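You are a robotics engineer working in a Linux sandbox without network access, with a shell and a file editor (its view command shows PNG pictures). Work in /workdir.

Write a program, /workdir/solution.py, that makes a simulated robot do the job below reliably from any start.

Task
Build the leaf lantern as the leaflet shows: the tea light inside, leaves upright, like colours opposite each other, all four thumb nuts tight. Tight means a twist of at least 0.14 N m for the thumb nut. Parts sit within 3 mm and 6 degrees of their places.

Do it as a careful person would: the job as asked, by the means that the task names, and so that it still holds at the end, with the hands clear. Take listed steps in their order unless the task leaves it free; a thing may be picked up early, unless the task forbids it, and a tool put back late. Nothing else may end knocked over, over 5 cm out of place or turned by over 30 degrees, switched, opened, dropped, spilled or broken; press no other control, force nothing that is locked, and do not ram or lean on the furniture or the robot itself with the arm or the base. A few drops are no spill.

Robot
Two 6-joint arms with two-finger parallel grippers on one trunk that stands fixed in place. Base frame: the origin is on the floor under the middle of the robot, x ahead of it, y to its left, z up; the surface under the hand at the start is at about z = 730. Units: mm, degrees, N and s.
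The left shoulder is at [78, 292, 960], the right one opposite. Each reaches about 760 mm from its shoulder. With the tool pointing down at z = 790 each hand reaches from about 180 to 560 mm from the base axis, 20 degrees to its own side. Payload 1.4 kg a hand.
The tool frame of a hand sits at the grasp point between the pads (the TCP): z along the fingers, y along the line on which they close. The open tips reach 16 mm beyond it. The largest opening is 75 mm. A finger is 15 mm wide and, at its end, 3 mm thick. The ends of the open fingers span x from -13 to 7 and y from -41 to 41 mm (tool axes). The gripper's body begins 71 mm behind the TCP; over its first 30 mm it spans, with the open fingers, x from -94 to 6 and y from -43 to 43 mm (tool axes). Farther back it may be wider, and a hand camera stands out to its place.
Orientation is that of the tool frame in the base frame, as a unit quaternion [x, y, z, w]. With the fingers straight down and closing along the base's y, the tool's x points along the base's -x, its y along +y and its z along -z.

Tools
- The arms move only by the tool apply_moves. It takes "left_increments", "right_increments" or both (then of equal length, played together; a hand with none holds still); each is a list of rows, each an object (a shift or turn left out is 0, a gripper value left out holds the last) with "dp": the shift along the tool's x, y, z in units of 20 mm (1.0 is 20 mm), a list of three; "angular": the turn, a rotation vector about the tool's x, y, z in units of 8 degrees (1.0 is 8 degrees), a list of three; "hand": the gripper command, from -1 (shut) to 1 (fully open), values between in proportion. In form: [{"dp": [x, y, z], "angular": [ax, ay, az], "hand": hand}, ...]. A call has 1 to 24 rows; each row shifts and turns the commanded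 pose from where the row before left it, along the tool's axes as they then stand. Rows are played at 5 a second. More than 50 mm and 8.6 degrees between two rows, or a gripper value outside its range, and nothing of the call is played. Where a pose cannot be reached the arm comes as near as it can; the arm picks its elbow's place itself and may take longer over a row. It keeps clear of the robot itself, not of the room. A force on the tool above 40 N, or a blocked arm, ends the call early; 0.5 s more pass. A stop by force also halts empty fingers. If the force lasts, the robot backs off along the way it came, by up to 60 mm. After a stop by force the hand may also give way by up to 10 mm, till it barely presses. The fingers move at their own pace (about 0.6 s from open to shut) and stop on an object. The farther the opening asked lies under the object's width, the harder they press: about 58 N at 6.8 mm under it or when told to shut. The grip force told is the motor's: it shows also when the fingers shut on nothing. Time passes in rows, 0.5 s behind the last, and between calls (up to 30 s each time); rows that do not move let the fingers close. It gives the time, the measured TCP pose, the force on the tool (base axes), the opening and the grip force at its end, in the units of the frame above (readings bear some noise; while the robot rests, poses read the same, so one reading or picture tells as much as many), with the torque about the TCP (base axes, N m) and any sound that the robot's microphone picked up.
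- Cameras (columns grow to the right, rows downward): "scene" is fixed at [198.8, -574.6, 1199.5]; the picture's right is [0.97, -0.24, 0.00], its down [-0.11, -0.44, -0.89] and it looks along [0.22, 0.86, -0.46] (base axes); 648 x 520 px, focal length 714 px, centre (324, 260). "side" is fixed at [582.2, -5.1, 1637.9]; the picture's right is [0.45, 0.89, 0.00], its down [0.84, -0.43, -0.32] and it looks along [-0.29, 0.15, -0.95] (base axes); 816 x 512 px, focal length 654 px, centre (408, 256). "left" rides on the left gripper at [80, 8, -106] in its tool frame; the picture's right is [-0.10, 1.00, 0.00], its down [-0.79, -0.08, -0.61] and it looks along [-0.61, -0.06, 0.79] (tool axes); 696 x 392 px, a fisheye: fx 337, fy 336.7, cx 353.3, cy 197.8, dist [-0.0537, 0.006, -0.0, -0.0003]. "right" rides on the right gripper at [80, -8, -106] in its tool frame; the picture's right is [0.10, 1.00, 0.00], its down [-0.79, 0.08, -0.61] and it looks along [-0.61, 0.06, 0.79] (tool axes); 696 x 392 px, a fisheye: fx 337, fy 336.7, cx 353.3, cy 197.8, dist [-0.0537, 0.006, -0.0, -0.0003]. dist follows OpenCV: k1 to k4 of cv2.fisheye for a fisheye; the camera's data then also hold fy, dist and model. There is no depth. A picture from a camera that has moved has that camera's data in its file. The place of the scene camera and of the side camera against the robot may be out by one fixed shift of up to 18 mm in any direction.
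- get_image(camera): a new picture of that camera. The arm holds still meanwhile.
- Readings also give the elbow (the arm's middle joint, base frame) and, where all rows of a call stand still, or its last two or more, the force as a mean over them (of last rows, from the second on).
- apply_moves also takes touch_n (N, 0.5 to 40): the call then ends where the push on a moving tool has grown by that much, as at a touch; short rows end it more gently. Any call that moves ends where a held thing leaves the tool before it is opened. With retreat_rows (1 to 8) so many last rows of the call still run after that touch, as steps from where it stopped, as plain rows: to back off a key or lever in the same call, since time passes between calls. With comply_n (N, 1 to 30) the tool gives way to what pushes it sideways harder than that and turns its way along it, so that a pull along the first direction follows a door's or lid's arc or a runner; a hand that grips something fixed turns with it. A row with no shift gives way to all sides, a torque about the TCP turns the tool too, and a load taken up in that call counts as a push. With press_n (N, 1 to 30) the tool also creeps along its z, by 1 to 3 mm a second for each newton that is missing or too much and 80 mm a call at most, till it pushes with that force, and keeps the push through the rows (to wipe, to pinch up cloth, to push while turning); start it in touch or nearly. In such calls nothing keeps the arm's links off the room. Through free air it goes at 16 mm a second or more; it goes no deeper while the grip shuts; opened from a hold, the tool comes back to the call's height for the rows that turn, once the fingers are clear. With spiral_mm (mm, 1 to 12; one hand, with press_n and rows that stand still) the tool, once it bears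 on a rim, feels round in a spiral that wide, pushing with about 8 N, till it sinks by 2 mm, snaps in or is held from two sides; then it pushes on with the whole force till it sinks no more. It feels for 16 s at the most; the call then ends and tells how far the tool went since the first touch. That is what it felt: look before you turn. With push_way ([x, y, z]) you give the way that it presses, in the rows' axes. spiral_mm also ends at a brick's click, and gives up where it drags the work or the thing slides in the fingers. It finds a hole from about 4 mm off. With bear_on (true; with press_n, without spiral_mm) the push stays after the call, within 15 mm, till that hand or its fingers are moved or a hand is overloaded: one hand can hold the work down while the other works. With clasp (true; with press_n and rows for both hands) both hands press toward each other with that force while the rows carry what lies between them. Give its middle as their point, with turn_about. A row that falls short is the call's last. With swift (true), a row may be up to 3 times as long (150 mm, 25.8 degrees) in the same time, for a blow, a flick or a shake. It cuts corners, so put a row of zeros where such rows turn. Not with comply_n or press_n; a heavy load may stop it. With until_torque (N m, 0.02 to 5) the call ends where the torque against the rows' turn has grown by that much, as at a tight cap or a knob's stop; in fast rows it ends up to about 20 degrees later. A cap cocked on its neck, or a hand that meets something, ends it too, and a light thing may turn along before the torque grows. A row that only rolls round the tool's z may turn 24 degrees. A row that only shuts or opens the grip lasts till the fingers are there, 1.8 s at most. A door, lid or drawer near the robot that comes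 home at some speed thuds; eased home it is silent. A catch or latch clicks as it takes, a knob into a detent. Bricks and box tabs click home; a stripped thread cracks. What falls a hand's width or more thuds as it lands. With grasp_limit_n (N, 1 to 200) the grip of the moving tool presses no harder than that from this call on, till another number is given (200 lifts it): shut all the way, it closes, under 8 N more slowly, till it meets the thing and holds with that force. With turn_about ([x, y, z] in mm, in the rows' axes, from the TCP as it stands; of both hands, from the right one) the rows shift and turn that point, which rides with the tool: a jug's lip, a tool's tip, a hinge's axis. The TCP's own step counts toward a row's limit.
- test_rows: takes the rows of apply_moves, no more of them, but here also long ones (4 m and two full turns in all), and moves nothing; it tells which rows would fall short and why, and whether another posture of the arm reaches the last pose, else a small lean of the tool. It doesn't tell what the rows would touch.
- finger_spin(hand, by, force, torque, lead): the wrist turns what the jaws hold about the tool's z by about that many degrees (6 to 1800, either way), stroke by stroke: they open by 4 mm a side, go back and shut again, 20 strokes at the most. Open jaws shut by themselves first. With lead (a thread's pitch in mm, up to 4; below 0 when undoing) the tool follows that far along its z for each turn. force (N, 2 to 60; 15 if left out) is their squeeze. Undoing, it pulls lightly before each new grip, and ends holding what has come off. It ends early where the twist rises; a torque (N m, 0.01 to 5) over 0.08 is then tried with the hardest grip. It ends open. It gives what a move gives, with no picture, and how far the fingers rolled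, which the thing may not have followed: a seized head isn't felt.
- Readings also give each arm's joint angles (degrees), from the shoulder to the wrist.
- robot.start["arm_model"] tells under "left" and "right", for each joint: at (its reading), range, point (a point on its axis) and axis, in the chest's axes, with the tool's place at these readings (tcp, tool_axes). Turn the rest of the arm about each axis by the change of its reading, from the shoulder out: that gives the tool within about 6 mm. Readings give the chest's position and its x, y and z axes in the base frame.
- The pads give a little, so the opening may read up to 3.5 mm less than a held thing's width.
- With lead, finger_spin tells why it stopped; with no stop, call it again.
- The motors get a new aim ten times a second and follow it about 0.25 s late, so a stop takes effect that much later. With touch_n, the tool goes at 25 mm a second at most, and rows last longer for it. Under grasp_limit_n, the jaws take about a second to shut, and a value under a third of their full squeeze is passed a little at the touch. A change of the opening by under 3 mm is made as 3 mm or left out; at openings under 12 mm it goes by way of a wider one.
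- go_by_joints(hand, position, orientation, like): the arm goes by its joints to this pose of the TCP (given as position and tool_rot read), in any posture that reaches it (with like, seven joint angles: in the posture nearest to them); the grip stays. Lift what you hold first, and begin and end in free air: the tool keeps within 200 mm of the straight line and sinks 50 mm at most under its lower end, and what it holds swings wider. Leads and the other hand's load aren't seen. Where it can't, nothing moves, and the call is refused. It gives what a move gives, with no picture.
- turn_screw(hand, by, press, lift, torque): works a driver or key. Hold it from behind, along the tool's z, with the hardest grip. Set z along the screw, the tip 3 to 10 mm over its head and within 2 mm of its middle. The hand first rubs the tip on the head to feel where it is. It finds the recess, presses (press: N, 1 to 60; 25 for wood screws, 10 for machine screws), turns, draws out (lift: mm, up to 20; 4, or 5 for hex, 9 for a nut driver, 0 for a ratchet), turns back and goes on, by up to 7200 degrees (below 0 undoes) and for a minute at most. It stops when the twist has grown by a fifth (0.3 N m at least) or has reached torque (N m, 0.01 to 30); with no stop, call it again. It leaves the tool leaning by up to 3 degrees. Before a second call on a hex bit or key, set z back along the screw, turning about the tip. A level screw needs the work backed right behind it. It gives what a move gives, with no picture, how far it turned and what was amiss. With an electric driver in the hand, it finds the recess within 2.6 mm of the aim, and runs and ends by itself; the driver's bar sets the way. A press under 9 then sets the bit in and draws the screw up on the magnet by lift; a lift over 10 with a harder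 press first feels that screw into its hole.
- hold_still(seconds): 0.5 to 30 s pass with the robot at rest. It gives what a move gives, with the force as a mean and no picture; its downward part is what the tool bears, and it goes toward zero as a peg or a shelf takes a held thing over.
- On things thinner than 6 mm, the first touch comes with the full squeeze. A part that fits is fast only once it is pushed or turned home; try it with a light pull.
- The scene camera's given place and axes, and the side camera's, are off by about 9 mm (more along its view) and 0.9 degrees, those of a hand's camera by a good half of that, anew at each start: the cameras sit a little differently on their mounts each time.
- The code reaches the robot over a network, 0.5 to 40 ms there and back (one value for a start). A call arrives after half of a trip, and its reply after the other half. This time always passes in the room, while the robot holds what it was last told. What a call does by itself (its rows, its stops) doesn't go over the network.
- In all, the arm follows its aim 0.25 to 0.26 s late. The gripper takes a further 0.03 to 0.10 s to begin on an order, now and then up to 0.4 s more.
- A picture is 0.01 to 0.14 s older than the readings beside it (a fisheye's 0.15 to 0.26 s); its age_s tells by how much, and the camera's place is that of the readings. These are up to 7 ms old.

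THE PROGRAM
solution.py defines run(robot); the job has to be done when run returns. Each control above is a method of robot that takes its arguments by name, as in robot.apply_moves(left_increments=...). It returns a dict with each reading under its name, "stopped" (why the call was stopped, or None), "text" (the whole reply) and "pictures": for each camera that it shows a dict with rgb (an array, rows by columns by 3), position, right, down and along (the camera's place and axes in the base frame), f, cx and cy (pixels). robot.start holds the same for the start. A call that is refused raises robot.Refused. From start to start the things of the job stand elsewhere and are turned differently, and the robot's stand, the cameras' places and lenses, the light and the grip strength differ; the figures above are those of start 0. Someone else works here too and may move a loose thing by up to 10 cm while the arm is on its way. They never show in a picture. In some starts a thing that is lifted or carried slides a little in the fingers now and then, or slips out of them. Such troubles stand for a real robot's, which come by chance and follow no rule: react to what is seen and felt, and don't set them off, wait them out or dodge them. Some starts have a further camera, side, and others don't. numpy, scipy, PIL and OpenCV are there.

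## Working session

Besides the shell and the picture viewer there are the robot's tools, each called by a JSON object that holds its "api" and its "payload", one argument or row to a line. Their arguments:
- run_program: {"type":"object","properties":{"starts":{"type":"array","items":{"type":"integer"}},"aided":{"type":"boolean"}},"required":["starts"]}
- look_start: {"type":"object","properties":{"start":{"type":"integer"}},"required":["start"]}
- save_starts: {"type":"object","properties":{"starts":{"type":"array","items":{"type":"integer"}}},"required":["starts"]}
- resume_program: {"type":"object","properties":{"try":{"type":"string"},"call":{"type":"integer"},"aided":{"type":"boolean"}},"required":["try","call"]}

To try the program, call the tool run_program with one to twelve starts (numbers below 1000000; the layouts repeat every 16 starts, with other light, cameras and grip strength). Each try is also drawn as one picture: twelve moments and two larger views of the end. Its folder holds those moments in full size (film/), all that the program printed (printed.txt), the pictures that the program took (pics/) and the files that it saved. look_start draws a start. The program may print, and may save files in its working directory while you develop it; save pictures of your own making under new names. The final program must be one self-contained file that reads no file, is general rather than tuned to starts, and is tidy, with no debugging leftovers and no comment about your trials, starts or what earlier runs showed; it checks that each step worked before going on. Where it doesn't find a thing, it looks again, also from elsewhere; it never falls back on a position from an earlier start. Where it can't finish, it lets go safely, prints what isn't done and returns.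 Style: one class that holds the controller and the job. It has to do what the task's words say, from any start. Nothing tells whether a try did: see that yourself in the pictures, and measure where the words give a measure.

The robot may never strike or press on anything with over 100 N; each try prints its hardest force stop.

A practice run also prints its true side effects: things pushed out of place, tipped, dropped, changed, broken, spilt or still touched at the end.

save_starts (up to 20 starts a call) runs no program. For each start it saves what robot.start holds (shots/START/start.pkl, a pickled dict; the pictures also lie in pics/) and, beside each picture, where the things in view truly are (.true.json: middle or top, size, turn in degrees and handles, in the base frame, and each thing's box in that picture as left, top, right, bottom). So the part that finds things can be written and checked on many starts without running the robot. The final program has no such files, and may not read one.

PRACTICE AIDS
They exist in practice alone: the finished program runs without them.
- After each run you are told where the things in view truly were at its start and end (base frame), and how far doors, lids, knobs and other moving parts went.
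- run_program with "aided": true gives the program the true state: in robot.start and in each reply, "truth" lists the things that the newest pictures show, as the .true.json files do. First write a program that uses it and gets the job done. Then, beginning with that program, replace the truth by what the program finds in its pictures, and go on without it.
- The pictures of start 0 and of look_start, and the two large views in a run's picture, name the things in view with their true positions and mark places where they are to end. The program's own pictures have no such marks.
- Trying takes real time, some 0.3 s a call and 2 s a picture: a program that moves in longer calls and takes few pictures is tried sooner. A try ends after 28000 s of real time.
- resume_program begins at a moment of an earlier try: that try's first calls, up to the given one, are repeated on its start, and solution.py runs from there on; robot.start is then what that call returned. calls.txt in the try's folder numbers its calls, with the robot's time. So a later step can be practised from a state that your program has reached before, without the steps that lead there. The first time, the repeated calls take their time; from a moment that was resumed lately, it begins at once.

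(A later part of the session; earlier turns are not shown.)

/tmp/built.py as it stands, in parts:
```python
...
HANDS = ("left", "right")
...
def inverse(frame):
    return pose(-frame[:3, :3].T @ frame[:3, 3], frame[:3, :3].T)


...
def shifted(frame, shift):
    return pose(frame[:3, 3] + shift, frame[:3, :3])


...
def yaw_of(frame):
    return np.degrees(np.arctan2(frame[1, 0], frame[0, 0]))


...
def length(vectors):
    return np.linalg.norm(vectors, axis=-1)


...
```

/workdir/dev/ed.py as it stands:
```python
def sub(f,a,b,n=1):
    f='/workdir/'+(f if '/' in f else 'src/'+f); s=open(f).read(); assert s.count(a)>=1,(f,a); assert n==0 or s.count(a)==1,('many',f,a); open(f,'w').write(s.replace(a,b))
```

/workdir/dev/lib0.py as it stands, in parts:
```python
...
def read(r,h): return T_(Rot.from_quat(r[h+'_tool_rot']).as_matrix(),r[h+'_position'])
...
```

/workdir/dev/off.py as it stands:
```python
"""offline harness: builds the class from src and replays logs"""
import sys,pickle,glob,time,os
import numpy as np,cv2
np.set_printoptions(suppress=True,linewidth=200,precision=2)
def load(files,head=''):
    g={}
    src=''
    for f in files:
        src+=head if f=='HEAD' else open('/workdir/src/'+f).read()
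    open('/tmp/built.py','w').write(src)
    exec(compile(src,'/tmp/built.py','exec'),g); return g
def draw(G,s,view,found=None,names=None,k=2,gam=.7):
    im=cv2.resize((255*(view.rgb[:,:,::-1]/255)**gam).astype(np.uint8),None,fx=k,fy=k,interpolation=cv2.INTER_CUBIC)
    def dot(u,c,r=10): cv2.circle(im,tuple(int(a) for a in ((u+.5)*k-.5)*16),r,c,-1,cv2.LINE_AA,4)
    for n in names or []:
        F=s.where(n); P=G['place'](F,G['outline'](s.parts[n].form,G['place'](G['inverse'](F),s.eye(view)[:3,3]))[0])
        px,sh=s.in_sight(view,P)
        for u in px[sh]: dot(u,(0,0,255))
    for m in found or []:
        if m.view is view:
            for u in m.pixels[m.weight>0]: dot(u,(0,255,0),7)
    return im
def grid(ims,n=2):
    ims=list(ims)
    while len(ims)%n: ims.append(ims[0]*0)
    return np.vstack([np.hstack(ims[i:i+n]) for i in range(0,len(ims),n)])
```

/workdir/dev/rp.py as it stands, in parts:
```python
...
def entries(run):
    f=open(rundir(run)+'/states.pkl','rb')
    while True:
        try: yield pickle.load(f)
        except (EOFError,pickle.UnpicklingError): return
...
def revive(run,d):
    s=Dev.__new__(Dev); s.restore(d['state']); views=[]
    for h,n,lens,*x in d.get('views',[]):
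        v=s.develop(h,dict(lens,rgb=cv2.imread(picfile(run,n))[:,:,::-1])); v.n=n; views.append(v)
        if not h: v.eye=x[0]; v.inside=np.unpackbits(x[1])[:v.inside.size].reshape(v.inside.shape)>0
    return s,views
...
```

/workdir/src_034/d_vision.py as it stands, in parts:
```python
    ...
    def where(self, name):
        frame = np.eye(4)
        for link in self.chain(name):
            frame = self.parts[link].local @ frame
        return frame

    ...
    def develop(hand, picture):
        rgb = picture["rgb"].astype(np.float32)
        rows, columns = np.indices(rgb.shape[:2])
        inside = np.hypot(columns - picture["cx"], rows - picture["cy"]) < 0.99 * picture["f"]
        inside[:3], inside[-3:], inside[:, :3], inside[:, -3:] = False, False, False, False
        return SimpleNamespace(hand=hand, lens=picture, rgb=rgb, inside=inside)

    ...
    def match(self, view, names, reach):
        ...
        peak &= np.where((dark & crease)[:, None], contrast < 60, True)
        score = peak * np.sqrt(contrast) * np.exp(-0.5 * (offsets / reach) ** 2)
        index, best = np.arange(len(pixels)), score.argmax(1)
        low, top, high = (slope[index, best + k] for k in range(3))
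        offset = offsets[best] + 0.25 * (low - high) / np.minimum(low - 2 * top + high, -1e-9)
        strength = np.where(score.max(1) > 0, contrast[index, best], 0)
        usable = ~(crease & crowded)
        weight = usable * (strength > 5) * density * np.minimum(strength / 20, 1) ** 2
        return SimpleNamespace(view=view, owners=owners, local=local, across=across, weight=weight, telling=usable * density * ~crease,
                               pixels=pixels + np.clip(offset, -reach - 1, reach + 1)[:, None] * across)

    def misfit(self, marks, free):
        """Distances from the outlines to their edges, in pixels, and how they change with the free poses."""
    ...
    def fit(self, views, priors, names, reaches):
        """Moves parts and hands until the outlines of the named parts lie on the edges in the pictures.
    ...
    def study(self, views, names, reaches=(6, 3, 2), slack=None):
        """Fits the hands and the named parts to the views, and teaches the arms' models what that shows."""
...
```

```bash
cd /workdir; for r in 84 86; do echo "== $r"; grep -n "carry_lantern\|follow_board\|MARK" runs/034_start$r/log.txt | tail -8 | cut -c1-150; ls runs/034_start$r | head -20; done; cat dev/lg.sh dev/l2.sh dev/of.sh
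```

```text
== 84
2112:== MARK 1429 faste t=1698
2147:== MARK 1448 faste t=1723
2181:== MARK 1466 faste t=1749
2182:>> carry_lantern <[55.  0.  1.] z[0. 0. 1.] yaw 0>
2197:<< follow_board True 0.0s
2211:== MARK 1486 bring t=1771
2265:== MARK 1519 dome t=1802
2273:== MARK 1521 stand t=1810
calls.txt
film
film.png
log.txt
moves.pkl
pics
printed.txt
solution.py
states.pkl
== 86
2598:<< follow_board False 0.0s
2601:<< follow_board False 0.0s
2604:<< follow_board False 0.0s
2607:<< follow_board False 0.0s
2611:<< follow_board False 0.0s
2614:<< follow_board False 0.0s
2662:== MARK 1582 dome t=2041
2670:== MARK 1584 stand t=2050
calls.txt
film
film.png
log.txt
moves.pkl
pics
printed.txt
solution.py
states.pkl
#!/bin/sh
# lg.sh RUN FROM TO : compact log between call numbers
awk -v a=$2 -v b=$3 '/^  #/{n=substr($1,2)+0} n>=a&&n<=b' /workdir/runs/$1/log.txt | sed -E 's/apply_moves //; s/ \{\} / /; s/\[ +/[/g; s/ +/ /g; s/-?0\. /0 /g; s/-?0\.\]/0]/g; s/ T \[[^]]*\]//' | cut -c1-${4:-230}
#!/bin/sh
# l2.sh RUN FROM TO NAME : log with only that part and the base
sh /workdir/dev/lg.sh $1 $2 $3 1500 | grep -v -E '^<< plan |line_up' | python -c "
import sys,re
for l in sys.stdin:
    l=l.rstrip()
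    if ' look ' in l:
        p=l.split('| '); m=re.findall(r\"'(\w)\w*', (\d+)\",p[0]); l=' L'+','.join(a+b for a,b in m)+' '+re.search(r'board \S+',p[0]).group(0)[6:]+' '+' '.join(q.strip() for q in p[1:] if q.split()[0] in '$4'.split(','))
    l=re.sub(r' t \S+','',l); l=re.sub(r\"\{'stops so far[^}]*\}\",'',l)
    print(l[:${5:-170}])
"
#!/bin/sh
# of.sh RUN FROM TO : moves with force + offsets, compact
awk -v a=$2 -v b=$3 '/^  #/{n=substr($1,2)+0} n>=a&&n<=b' /workdir/runs/$1/log.txt | grep '^  #\|<< offset\|^!!\|^>> [ilp][neo]\|regain' | sed -E 's/apply_moves //; s/ \{\} t [0-9.]+ / /; s/ T \[[^]]*\]//; s/<< offset [a-z0-9]+/  ->/; s/ [0-9.]+s$//; s/ +/ /g' | uniq | cut -c1-110 | awk '/^ #/{printf "\n%s",$0;next}{printf " %s",$0}'; echo
```

```bash
cd /workdir; sh dev/l2.sh 034_start84 1466 1486 base,roof 200; echo; sh dev/l2.sh 034_start86 1525 1562 base,roof 170
```

```text
 #1467 left 21 w 0.0 F [0.7, -0.1, -0.2]
>> pick right base <[-1.69 -1.69 136.8 ] z[0.24 0.24 -0.94] yaw -135>
>> travel right <[67.84 -1.73 173. ] z[0.28 0.2 -0.94] yaw -144> 70
 #1468 right 12 w 69.6 F [0.2, 0.0, 1.1]
 Lr1469 0.98 base 1.00/6 [-0.08 -1.29 -0.01 0 0 -0.02] roof 0.96/106 [-0.13 -0.08 -0.1 -0.04 -0.02 0 ]
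 #1470 right 2 w 69.6 F [1.0, 1.1, 0.3]
 Lr1471 1.00 base 1.00/33 [0.08 -0.21 0 0 0 0.02] roof 0.95/93 [0.11 0 -0.05 0 0.02 -0.05]
 #1472 right 3 w 69.6 F [1.1, 0.3, 0.7]
 Lr1473 1.00 base 1.00/38 [-0.36 0.27 0 0 0 0.11] roof 0.92/88 [0.05 0.12 -0.21 0.01 -0.07 -0.1 ]
 #1474 right 1 {'grasp_limit_n': 200} w 49.6 F [0.6, -0.4, -0.1]
 Lr1475 0.99 base 1.00/38 [-0.21 0.26 0 0 0 -0.07] roof 0.96/80 [0.01 0.02 0.13 -0.03 0.06 -0.05]
 #1476 right 3 w 49.6 F [-0.9, -0.6, -5.6]
<< follow_board True 0.0s
 Lr1477 0.84 base 1.00/38 [-0.54 0.6 -0.18 0.02 0.1 0.01] roof 0.91/80 [-0.11 -0.01 0.12 0.04 -0.07 -0.02]
 #1478 right 5 w 49.6 F [2.3, 1.5, -6.6]
 Lr1479 0.85 base 0.97/38 [0.05 -0.07 -0.03 -0.03 0 0.02] roof 0.95/80 [-0.07 0 0.05 0.02 0 -0.03]
 #1480 right 2 w 49.6 F [1.9, 1.3, -6.1]
 #1481 right 2 w 49.6 F [-0.1, 0.0, -5.5]
 Lr1482 0.87 base 0.97/38 [0.03 -0.01 -0.04 0 0 0.03] roof 0.95/80 [-0.02 0.02 0.02 0.01 0 0 ]
 #1483 right 5 w 49.6 F [2.5, 0.9, 2.4]
>> let_go right base seat<[55. 0 1.] z[0 0 1.] yaw 0>
 #1484 right 1 w 66.4 F [0.7, -1.1, 0.0]
>> back_off right
 #1485 right 3 w 66.4 F [-3.1, -2.1, -0.7]
 Lr1486 0.95 base 1.00/22 [-0.1 0.55 0.2 0.12 0.09 0.15] roof 0.98/99 [-0.06 0 0.18 -0.03 -0.08 0 ]
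== MARK 1486 bring t=1771
>> install [dome] seat<[0 0 122.8] z[0 0 1.] yaw 0>
>> fetch [dome] seat<[0 0 122.8] z[0 0 1.] yaw 0>
<< lookout left <[-79.41 135.37 197.7 ] z[0.35 -0.35 -0.87] yaw 135> 0.2s
>> travel left <[-79.41 135.37 197.7 ] z[0.35 -0.35 -0.87] yaw 135> 75

 #1525 right 2 w 69.9 F [1.3, 1.1, 0.4]
 Lr1526 0.98 base 1.00/29 [0.14 -0.12 0 0 0 0.14] roof 0.96/99 [0.04 0.04 -0.06 0.05 0.06 -0.04]
 #1527 right 3 w 69.9 F [0.0, -0.3, 1.1]
 Lr1528 0.99 base 1.00/37 [0.06 -0.24 0 0 0 -0.06] roof 0.93/94 [-0.11 -0.01 0.1 0.04 -0.07 -0.08]
 #1529 right 1 {'grasp_limit_n': 200} w 49.7 F [-1.5, -2.6, 1.1]
 Lr1530 0.98 base 1.00/37 [-0.51 0.48 0 0 0 -0.17] roof 0.94/87 [0 0.11 -0.18 -0.18 0.05 -0.08]
 #1531 right 3 w 49.7 F [-0.7, -0.5, -6.7]
 Lr1532 0.89 base 0.95/37 [-0.76 0.75 -0.13 0.13 0.19 0.02] roof 0.93/87 [-0.08 0 0.1 0.09 0 0.02]
 #1533 right 3 w 49.7 F [-3.3, -2.7, -6.4]
<< follow_board True 0.0s
 Lr1534 0.84 base 0.87/37 [0.13 0.14 -0.08 0.06 -0.05 0.01] roof 0.93/87 [-0.05 -0.02 0.07 -0.07 0.03 0 ]
 #1535 right 2 w 49.7 F [-1.0, -0.4, -6.2]
 #1536 right 2 w 49.7 F [0.0, 0.2, -5.5]
 Lr1537 0.81 base 0.92/37 [-0.05 -0.11 -0.04 -0.04 0.02 0 ] roof 0.94/87 [0.02 0.01 0.04 0.06 -0.05 0.01]
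 #1538 right 5 w 49.7 F [2.2, 0.2, 2.7]
>> let_go right base seat<[55. 0 1.] z[0 0 1.] yaw 0>
 #1539 right 1 w 65.5 F [0.0, 0.4, -0.5]
>> back_off right
 #1540 right 3 w 65.5 F [0.7, -0.2, -0.7]
 Lr1541 0.75 base 1.00/25 [-0.04 -0.27 0.49 0.13 0.03 0.06] roof 0.93/99 [-0.07 -0.07 0.3 0 -0.08 -0.02]
== MARK 1541 bring t=1999
>> install [dome] seat<[0 0 122.8] z[0 0 1.] yaw 0>
>> fetch [dome] seat<[0 0 122.8] z[0 0 1.] yaw 0>
<< lookout left <[-79.41 135.04 197.99] z[0.35 -0.35 -0.87] yaw 135> 0.1s
>> travel left <[-79.41 135.04 197.99] z[0.35 -0.35 -0.87] yaw 135> 75
 #1542 left 15 w 74.6 F [0.0, -0.7, 0.1]
>> pick right dome <[-0.61 1.05 41.06] z[0.09 -0.15 -0.98] yaw 120>
>> travel right <[-99.79 -358.41 86. ] z[0.05 -0.13 -0.99] yaw 120> 28
 #1543 right 21 w 27.6 F [0.7, 0.5, 0.7]
<< follow_board False 0.0s
 Lr1544 0.52 
 #1545 right 2 w 27.6 F [-0.7, 0.8, 0.1]
<< follow_board False 0.0s
 Lr1546 0.38 
<< regain dome True 0.3s
<< follow_board False 0.0s
 Lr1546 0.41 
 #1547 right 3 w 27.6 F [0.6, -0.4, -0.3]
<< follow_board False 0.0s
 Lr1548 0.46 
 #1549 right 2 w 27.6 F [0.8, -1.1, -0.7]
 #1550 right 1 {'grasp_limit_n': 200} w 12.5 F [0.9, -0.2, 0.6]
<< follow_board False 0.0s
 Lr1551 0.43 
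 #1552 right 5 w 12.5 F [0.0, 0.0, -1.1]
<< follow_board False 0.0s
 Lr1553 0.27 
>> insert right dome seat<[0 0 122.8] z[0 0 1.] yaw 0>
>> travel right <[54.13 -0.25 187.77] z[0.13 0.12 -0.98] yaw -135>
 #1554 right 24 w 12.5 F [-3.0, -2.4, -1.4]
 #1555 right 2 w 12.5 F [-1.3, -0.6, -0.8]
 Lr1556,l1557 0.77 base 1.00/90 [0.6 -0.29 -0.31 -0.14 -0.03 -0.04] roof 0.95/182 [0.04 -0.32 -0.24 0.22 -0.16 -0.15]
<< regain dome False 0.8s
 Lr1556,l1557 0.79 base 1.00/90 [0.07 0.09 -0.05 0.03 0.02 0.07] roof 0.93/183 [-0.04 0.04 -0.02 -0.02 0.03 -0.01]
 #1558 right 2 w 12.5 F [-2.6, -1.8, -1.8]
 #1559 right 2 w 12.5 F [-3.0, -3.0, -2.4]
 #1560 right 2 w 12.5 F [2.2, 0.1, 0.7]
 #1561 right 2 w 12.5 F [-1.9, -0.5, -0.1]
 Lr1562,l1563 0.76 base 0.99/92 [0.02 -0.09 -0.04 0.09 0.05 -0.01] roof 0.94/179 [-0.01 0.02 0.03 -0.14 -0.07 -0.03]
<< regain dome False 0.9s
 Lr1562,l1563 0.76 base 0.99/92 [-0.06 0.1 -0.01 0.03 0.02 0.03] roof 0.94/179 [0.02 0.02 -0.01 -0.01 0 0.02]
```

```bash
cd /workdir/dev; python rp.py 034_start84 ../v/a.png 1475 1477 1482 1486; cd ..; grep -n "follow_board True" runs/034*/log.txt | cut -c1-80
```

```text
runs/034_start84/log.txt:2197:<< follow_board True 0.0s
runs/034_start86/log.txt:1080:<< follow_board True 0.0s
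runs/034_start86/log.txt:2576:<< follow_board True 0.0s
runs/034_start89/log.txt:96:<< follow_board True 0.1s
runs/034_start90/log.txt:763:<< follow_board True 0.1s
runs/034_start91/log.txt:906:<< follow_board True 0.0s
runs/034_start91/log.txt:1126:<< follow_board True 0.0s
runs/034_start92/log.txt:849:<< follow_board True 0.1s
runs/034_start92/log.txt:886:<< follow_board True 0.1s
runs/034_start95/log.txt:2335:<< follow_board True 0.1s
```

View /workdir/v/a.png

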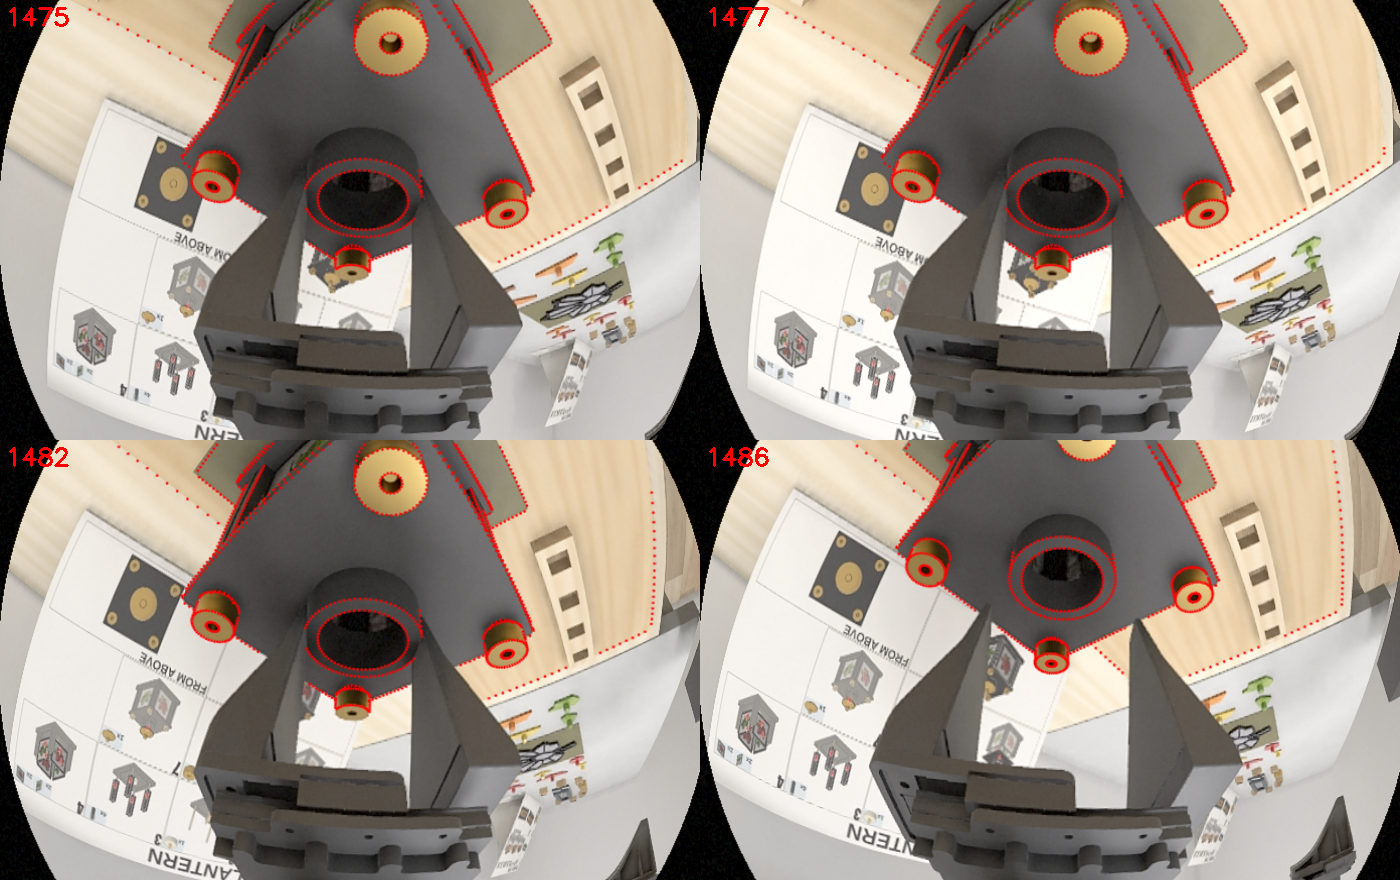

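```bash
cd /workdir/dev; cat > t12.py <<'E'
from rp import *
for R in sorted(glob.glob('/workdir/runs/%s*'%sys.argv[1])):
    run=os.path.basename(R); o=[]; first=None
    for d in entries(run):
        if d['tag']=='mark':
            P=d['state']['parts']; b=P['base']['local']; bd=inverse(P['platform']['local'])
            if first is None: first=bd
            o.append('%.1f,%.1f/%.1f (board %.1f,%.1f/%.1f)'%(b[0,3]-55,b[1,3],yaw_of(b),*(bd-first)[:2,3],yaw_of(bd)-yaw_of(first)))
    if o: print(run[4:],*o[-4:-1],sep='  ')
E
python t12.py 034; cat ../runs/034_start84/printed.txt | tail -c 600
```

```text
start80  -26.5,-106.4/-32.5 (board 0.0,0.0/0.0)  0.2,-0.4/0.1 (board 0.0,0.0/0.0)  -0.5,1.0/-0.1 (board 0.0,0.0/0.0)
start81  -127.0,-12.6/-19.1 (board 0.0,0.0/0.0)  -0.2,-0.8/0.1 (board 0.0,0.0/0.0)  0.3,-1.5/0.2 (board 0.0,0.0/0.0)
start84  14.7,-0.3/-8.7 (board 0.0,0.0/0.0)  -0.1,1.0/0.3 (board 1.6,2.1/0.4)  0.5,2.2/0.2 (board 1.6,2.1/0.4)
start85  -138.5,-73.4/-24.8 (board 0.0,0.0/0.0)  -0.7,0.7/0.3 (board 0.0,0.0/0.0)  -0.0,-1.0/-0.3 (board 0.0,0.0/0.0)
start86  2.2,-4.8/-5.7 (board -0.6,2.0/0.1)  -0.1,0.7/0.0 (board 0.4,4.6/0.7)  0.2,1.3/0.2 (board 0.4,4.6/0.7)
start89  -19.2,-112.3/-3.5 (board 0.1,-1.4/-0.2)  0.8,-0.3/0.1 (board 0.1,-1.4/-0.2)  1.2,-0.6/0.1 (board 0.1,-1.4/-0.2)
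start90  -135.2,-77.2/-41.5 (board 2.1,0.6/-0.1)  0.2,-0.6/0.2 (board 2.1,0.6/-0.1)  1.0,-1.1/0.4 (board 2.1,0.6/-0.1)
start91  -142.0,40.6/-15.4 (board -0.4,-0.9/-0.4)  0.9,0.3/0.3 (board -0.4,-0.9/-0.4)  1.3,-1.1/0.2 (board -0.4,-0.9/-0.4)
start92  -149.0,-14.9/-6.2 (board 0.0,0.0/0.0)  -149.1,-14.6/-6.2 (board 0.0,0.0/0.0)  -149.3,-14.4/-6.2 (board 0.0,0.0/0.0)
start93  8.9,-0.1/-3.8 (board 0.0,0.0/0.0)  -0.3,0.8/0.2 (board 0.0,0.0/0.0)  -0.4,0.8/0.1 (board 0.0,0.0/0.0)
start94  -6.5,-55.1/-5.0 (board 0.0,0.0/0.0)  -0.2,0.7/-0.1 (board 0.0,0.0/0.0)  -0.1,0.5/-0.2 (board 0.0,0.0/0.0)
start95  -139.4,17.8/-22.5 (board 0.0,0.0/0.0)  -0.8,-0.0/-0.1 (board 3.1,0.7/-0.0)  0.4,0.9/0.2 (board 3.1,0.7/-0.0)
survey 32; light 69; clear 69; bring 69; light 69; post0 122; post3 169; post2 217; post1 265; pane3 317; pane2 358; pane1 397; pane0 442; roof 470; faste 595; faste 728; faste 909; faste 1012; faste 1104; faste 1155; faste 1310; faste 1390; faste 1409; faste 1429; faste 1448; faste 1466; bring 1486; dome 1519; The lantern is built.
stand 1521; 3793 s real, 159 cpu
```

```bash
cd /workdir/dev; python - <<'E'
from ed import sub
sub('d_vision.py','''        return SimpleNamespace(hand=hand, lens=picture, rgb=rgb, inside=inside)''','''        smooth = cv2.blur(rgb, (2, 1))
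        return SimpleNamespace(hand=hand, lens=picture, rgb=rgb, inside=inside, grain=np.median(length(smooth[:, 2:] - smooth[:, :-2])[inside[:, 1:-1]]))''')
sub('d_vision.py','''telling=usable * density * ~crease,
''','''telling=usable * density * ~crease, strength=strength,
''')
E
cat > t13.py <<'E'
from rp import *
rng=np.random.default_rng(0)
def sup(s,found,n,pri):
    o=[]
    for f in (0,2,2.5,3,4):
        num=den=0
        for m in found:
            e=np.abs(s.misfit(m,pri)[0])<1; own=m.owners==n
            num+=(m.telling*own*e*(m.strength>max(5,f*m.view.grain))).sum(); den+=(m.telling*own).sum()
        o.append(num/max(den,1e-9))
    return o
T={};P={}
for run in sys.argv[1:]:
    gr=[]
    for k,d in enumerate(entries(run)):
        if d['tag']!='study' or not d['views'][0][0] or k%5: continue
        n=d['names'][0]; kind=n.rstrip('0123')
        if kind=='nut' and k%10 and d['state']['parts'][n]['parent']=='base': continue
        s,views=revive(run,d); f=s.study(views,d['names'],d['reaches'],d['slack']); gr.append(views[0].grain)
        if s.parts[n].marks<12: continue
        par=s.parts[n].parent; key=(kind,'held' if par in HANDS else par or 'loose')
        T.setdefault(key,[]).append(sup(s,f,n,{n:0})); T.setdefault(('board',''),[]).append(sup(s,f,'board',{n:0}))
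        if kind in('nut','light','dome'):
            p=s.parts[n]; a=rng.uniform(0,7); r=45 if kind=='nut' else 70
            p.local=inverse(s.where(par))@shifted(s.where(n),[r*np.cos(a),r*np.sin(a),0])
            f=s.fit(views,{n:(p.local,np.diag(np.square(3*np.array(p.slack))))},[n],(8,4,2))
            if p.marks>12: P.setdefault(key,[]).append(sup(s,f,n,{n:0}))
    print(run,np.percentile(gr,[10,50,90]))
for key in sorted(T):
    print(key,len(T[key]),'p5',np.percentile(T[key],5,axis=0),'p50',np.percentile(T[key],50,axis=0),*(['ph90',np.percentile(P[key],90,axis=0)] if key in P else []))
E
(python t13.py 034_start86 034_start80 034_start81 > /tmp/o1 &  python t13.py 034_start90 034_start95 034_start84 > /tmp/o2; wait); cat /tmp/o1 /tmp/o2
```

```text
034_start86 [1.78 4.61 5.18]
034_start80 [1.73 2.06 2.92]
034_start81 [2.35 3.28 3.84]
('base', 'held') 1 p5 [1. 1. 1. 1. 1.] p50 [1. 1. 1. 1. 1.]
('base', 'loose') 15 p5 [0.8  0.8  0.79 0.79 0.77] p50 [0.92 0.92 0.92 0.91 0.9 ]
('board', '') 187 p5 [0.81 0.79 0.79 0.76 0.67] p50 [0.97 0.97 0.97 0.96 0.95]
('dome', 'held') 6 p5 [0.73 0.73 0.73 0.72 0.69] p50 [0.77 0.77 0.76 0.75 0.72] ph90 [0.36 0.31 0.29 0.29 0.26]
('dome', 'loose') 3 p5 [0.77 0.76 0.75 0.74 0.7 ] p50 [0.78 0.78 0.78 0.77 0.75] ph90 [0.48 0.33 0.3  0.3  0.24]
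('light', 'held') 6 p5 [0.88 0.88 0.87 0.87 0.85] p50 [0.93 0.93 0.91 0.9  0.89] ph90 [0.43 0.39 0.36 0.34 0.3 ]
('light', 'loose') 4 p5 [0.6  0.35 0.28 0.21 0.12] p50 [0.7  0.64 0.62 0.57 0.49] ph90 [0.6  0.24 0.14 0.09 0.06]
('nut', 'base') 25 p5 [0.82 0.81 0.76 0.68 0.55] p50 [0.89 0.88 0.88 0.86 0.82] ph90 [0.47 0.27 0.26 0.23 0.19]
('nut', 'held') 28 p5 [0.72 0.58 0.54 0.49 0.43] p50 [0.87 0.87 0.85 0.84 0.81] ph90 [0.51 0.32 0.27 0.25 0.2 ]
('nut', 'loose') 14 p5 [0.71 0.66 0.63 0.58 0.54] p50 [0.93 0.93 0.91 0.89 0.83] ph90 [0.52 0.22 0.16 0.13 0.13]
('pane', 'base') 3 p5 [0.88 0.88 0.88 0.88 0.88] p50 [0.92 0.92 0.92 0.91 0.91]
('pane', 'held') 24 p5 [0.9 0.9 0.9 0.9 0.9] p50 [0.98 0.98 0.98 0.98 0.97]
('pane', 'loose') 9 p5 [0.7  0.7  0.68 0.64 0.55] p50 [0.96 0.96 0.93 0.93 0.88]
('post', 'base') 1 p5 [1. 1. 1. 1. 1.] p50 [1. 1. 1. 1. 1.]
('post', 'held') 26 p5 [0.91 0.91 0.91 0.89 0.89] p50 [0.97 0.97 0.97 0.96 0.96]
('post', 'loose') 12 p5 [0.76 0.76 0.76 0.76 0.76] p50 [0.88 0.88 0.88 0.88 0.88]
('roof', 'base') 3 p5 [0.93 0.93 0.93 0.93 0.91] p50 [0.95 0.95 0.95 0.95 0.94]
('roof', 'held') 4 p5 [0.85 0.83 0.82 0.81 0.78] p50 [0.87 0.86 0.86 0.85 0.83]
('roof', 'loose') 3 p5 [0.96 0.96 0.96 0.96 0.95] p50 [0.98 0.98 0.98 0.98 0.98]
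034_start90 [3.2  3.61 5.29]
034_start95 [2.92 3.67 4.17]
034_start84 [2.32 2.92 3.45]
('base', 'loose') 9 p5 [0.89 0.89 0.89 0.88 0.85] p50 [0.94 0.94 0.94 0.93 0.91]
('board', '') 178 p5 [0.77 0.75 0.75 0.75 0.69] p50 [0.97 0.97 0.96 0.96 0.94]
('dome', 'held') 7 p5 [0.58 0.55 0.53 0.52 0.51] p50 [0.67 0.67 0.67 0.67 0.67] ph90 [0.51 0.35 0.32 0.29 0.26]
('dome', 'loose') 2 p5 [0.69 0.66 0.65 0.65 0.65] p50 [0.71 0.68 0.66 0.66 0.66] ph90 [0.54 0.28 0.2  0.13 0.07]
('light', 'held') 3 p5 [0.96 0.95 0.95 0.94 0.93] p50 [0.97 0.97 0.96 0.95 0.94] ph90 [0.39 0.29 0.26 0.24 0.21]
('light', 'loose') 3 p5 [0.73 0.73 0.71 0.7  0.66] p50 [0.83 0.83 0.79 0.79 0.77] ph90 [0.43 0.27 0.21 0.19 0.16]
('nut', 'base') 23 p5 [0.76 0.69 0.59 0.51 0.39] p50 [0.89 0.89 0.86 0.79 0.74] ph90 [0.54 0.4  0.29 0.24 0.2 ]
('nut', 'held') 24 p5 [0.77 0.76 0.76 0.71 0.62] p50 [0.87 0.87 0.85 0.82 0.76] ph90 [0.5  0.46 0.42 0.38 0.33]
('nut', 'loose') 15 p5 [0.88 0.86 0.82 0.78 0.6 ] p50 [0.94 0.94 0.93 0.91 0.89] ph90 [0.48 0.31 0.25 0.19 0.17]
('pane', 'base') 3 p5 [0.88 0.88 0.88 0.88 0.85] p50 [0.92 0.89 0.89 0.88 0.88]
('pane', 'held') 25 p5 [0.76 0.76 0.76 0.76 0.74] p50 [0.97 0.97 0.97 0.97 0.96]
('pane', 'loose') 13 p5 [0.51 0.17 0.11 0.05 0.03] p50 [0.73 0.7  0.69 0.66 0.64]
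('post', 'base') 5 p5 [0.94 0.92 0.92 0.92 0.91] p50 [0.99 0.98 0.97 0.97 0.97]
('post', 'held') 21 p5 [0.93 0.92 0.92 0.9  0.89] p50 [0.98 0.98 0.98 0.98 0.97]
('post', 'loose') 12 p5 [0.61 0.57 0.54 0.54 0.49] p50 [0.77 0.76 0.76 0.76 0.74]
('roof', 'base') 6 p5 [0.87 0.87 0.87 0.85 0.84] p50 [0.9  0.9  0.9  0.89 0.88]
('roof', 'held') 5 p5 [0.81 0.79 0.77 0.75 0.73] p50 [0.86 0.86 0.85 0.84 0.81]
('roof', 'loose') 2 p5 [0.98 0.98 0.97 0.96 0.95] p50 [0.98 0.98 0.98 0.97 0.96]
```

```bash
cd /workdir/dev; cat > t14.py <<'E'
from rp import *
exec(open('t13.py').read().split('T={}')[0])
for run in sys.argv[1:]:
    for k,d in enumerate(entries(run)):
        if d['tag']!='study' or not d['views'][0][0]: continue
        n=d['names'][0]; kind=n.rstrip('0123')
        if kind not in('light','pane','dome','nut') or d['state']['parts'][n]['parent']: continue
        s,views=revive(run,d); f=s.study(views,d['names'],d['reaches'],d['slack'])
        o=sup(s,f,n,{n:0})
        if o[2]<.55: print(run[-2:],views[0].n,n,'%d'%s.parts[n].marks,'g%.1f'%views[0].grain,np.array(o))
E
(python t14.py 034_start8{0,1,4,5,6,9} > /tmp/o1 &  python t14.py 034_start9{0,1,2,3,4,5} > /tmp/o2; wait); cat /tmp/o1 /tmp/o2
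```

```text
80 87 light 0 g2.6 [0. 0. 0. 0. 0.]
80 87 light 0 g2.6 [0. 0. 0. 0. 0.]
80 89 light 0 g2.7 [0. 0. 0. 0. 0.]
80 89 light 0 g2.7 [0. 0. 0. 0. 0.]
84 271 pane3 50 g3.0 [0.55 0.55 0.53 0.53 0.49]
84 271 pane3 49 g3.0 [0.56 0.56 0.54 0.54 0.5 ]
85 1548 dome 71 g2.9 [0.4  0.38 0.38 0.38 0.37]
86 34 light 55 g4.1 [0.53 0.31 0.18 0.13 0.09]
86 34 light 57 g4.1 [0.54 0.23 0.12 0.12 0.07]
86 36 light 57 g4.1 [0.45 0.19 0.09 0.05 0.03]
86 36 light 52 g4.1 [0.63 0.31 0.23 0.15 0.06]
86 38 light 58 g4.0 [0.54 0.26 0.15 0.1  0.09]
86 38 light 58 g4.0 [0.54 0.35 0.21 0.15 0.1 ]
86 63 light 69 g4.5 [0.8  0.65 0.52 0.42 0.3 ]
86 591 nut2 69 g4.9 [0.68 0.52 0.48 0.41 0.32]
86 593 nut2 69 g4.9 [0.51 0.48 0.39 0.36 0.3 ]
86 593 nut2 79 g4.9 [0.59 0.37 0.32 0.27 0.2 ]
86 595 nut2 79 g4.7 [0.59 0.44 0.39 0.32 0.24]
86 595 nut2 79 g4.7 [0.57 0.44 0.35 0.3  0.25]
86 597 nut2 58 g4.7 [0.6  0.48 0.43 0.4  0.33]
86 990 nut0 45 g4.4 [0.76 0.62 0.53 0.47 0.42]
86 1544 dome 88 g4.6 [0.61 0.36 0.27 0.22 0.19]
86 1546 dome 79 g4.5 [0.48 0.28 0.2  0.16 0.14]
90 367 pane0 21 g5.6 [0.5  0.27 0.22 0.22 0.22]
90 367 pane0 37 g5.6 [0.74 0.53 0.53 0.53 0.5 ]
90 369 pane0 38 g5.6 [0.74 0.59 0.51 0.46 0.41]
90 371 pane0 34 g5.5 [0.52 0.29 0.17 0.06 0.06]
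90 418 pane1 47 g5.5 [0.56 0.23 0.12 0.1  0.1 ]
90 420 pane1 66 g5.6 [0.69 0.55 0.52 0.52 0.52]
90 422 pane1 83 g5.6 [0.64 0.52 0.48 0.46 0.43]
90 424 pane1 36 g5.6 [0.59 0.11 0.03 0.03 0.  ]
90 462 pane2 55 g5.5 [0.53 0.29 0.21 0.18 0.18]
90 502 pane3 34 g5.3 [0.41 0.11 0.07 0.07 0.02]
90 504 pane3 69 g5.3 [0.43 0.3  0.28 0.23 0.23]
90 504 pane3 68 g5.3 [0.63 0.54 0.51 0.49 0.48]
90 509 pane3 47 g5.3 [0.6  0.18 0.16 0.13 0.09]
90 509 pane3 47 g5.3 [0.61 0.21 0.17 0.15 0.11]
90 1491 dome 67 g4.8 [0.56 0.54 0.54 0.51 0.47]
91 873 nut2 70 g3.9 [0.47 0.14 0.03 0.   0.  ]
91 873 nut2 70 g3.9 [0.44 0.11 0.03 0.   0.  ]
92 381 pane0 46 g5.2 [0.53 0.11 0.02 0.02 0.  ]
92 383 pane0 51 g5.2 [0.58 0.56 0.54 0.54 0.54]
92 438 pane1 55 g5.2 [0.48 0.13 0.04 0.02 0.  ]
92 442 pane1 57 g5.1 [0.72 0.6  0.54 0.5  0.5 ]
92 445 pane1 84 g5.0 [0.52 0.27 0.18 0.15 0.13]
92 445 pane1 87 g5.0 [0.52 0.27 0.18 0.15 0.13]
92 479 pane2 91 g5.1 [0.31 0.25 0.22 0.2  0.17]
92 479 pane2 91 g5.1 [0.68 0.57 0.52 0.52 0.45]
92 481 pane2 94 g5.2 [0.66 0.55 0.53 0.51 0.41]
92 483 pane2 99 g5.1 [0.71 0.56 0.49 0.46 0.4 ]
92 528 pane3 86 g5.1 [0.44 0.3  0.26 0.23 0.21]
92 530 pane3 110 g5.1 [0.57 0.39 0.37 0.35 0.32]
92 530 pane3 72 g5.1 [0.37 0.23 0.22 0.21 0.19]
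93 264 pane3 52 g2.7 [0.49 0.47 0.45 0.45 0.44]
93 264 pane3 52 g2.7 [0.51 0.51 0.49 0.47 0.44]
93 266 pane3 37 g2.7 [0.55 0.53 0.5  0.47 0.47]
93 268 pane3 29 g2.6 [0.6  0.6  0.54 0.47 0.47]
95 379 pane0 87 g4.5 [0.5  0.33 0.31 0.27 0.25]
95 381 pane0 87 g4.2 [0.62 0.52 0.5  0.48 0.46]
95 387 pane0 58 g4.4 [0.61 0.54 0.54 0.53 0.46]
95 425 pane1 52 g4.3 [0.37 0.24 0.2  0.2  0.2 ]
95 482 pane2 88 g3.8 [0.39 0.32 0.31 0.29 0.28]
95 537 pane3 123 g3.8 [0.39 0.32 0.27 0.24 0.22]
95 1546 dome 69 g3.6 [0.53 0.53 0.53 0.53 0.53]
95 1546 dome 68 g3.6 [0.52 0.52 0.52 0.52 0.52]
```

```bash
cd /workdir/dev; python rp.py 034_start90 ../v/a.png 424,2,pane1,70 509,2,pane3,70 418,2,pane1,70 422,2,pane1,70;  python rp.py 034_start86 ../v/b.png 36,2,light 63,2,light 1544,2,dome 595,2,nut2
```

```text
(no output)
```

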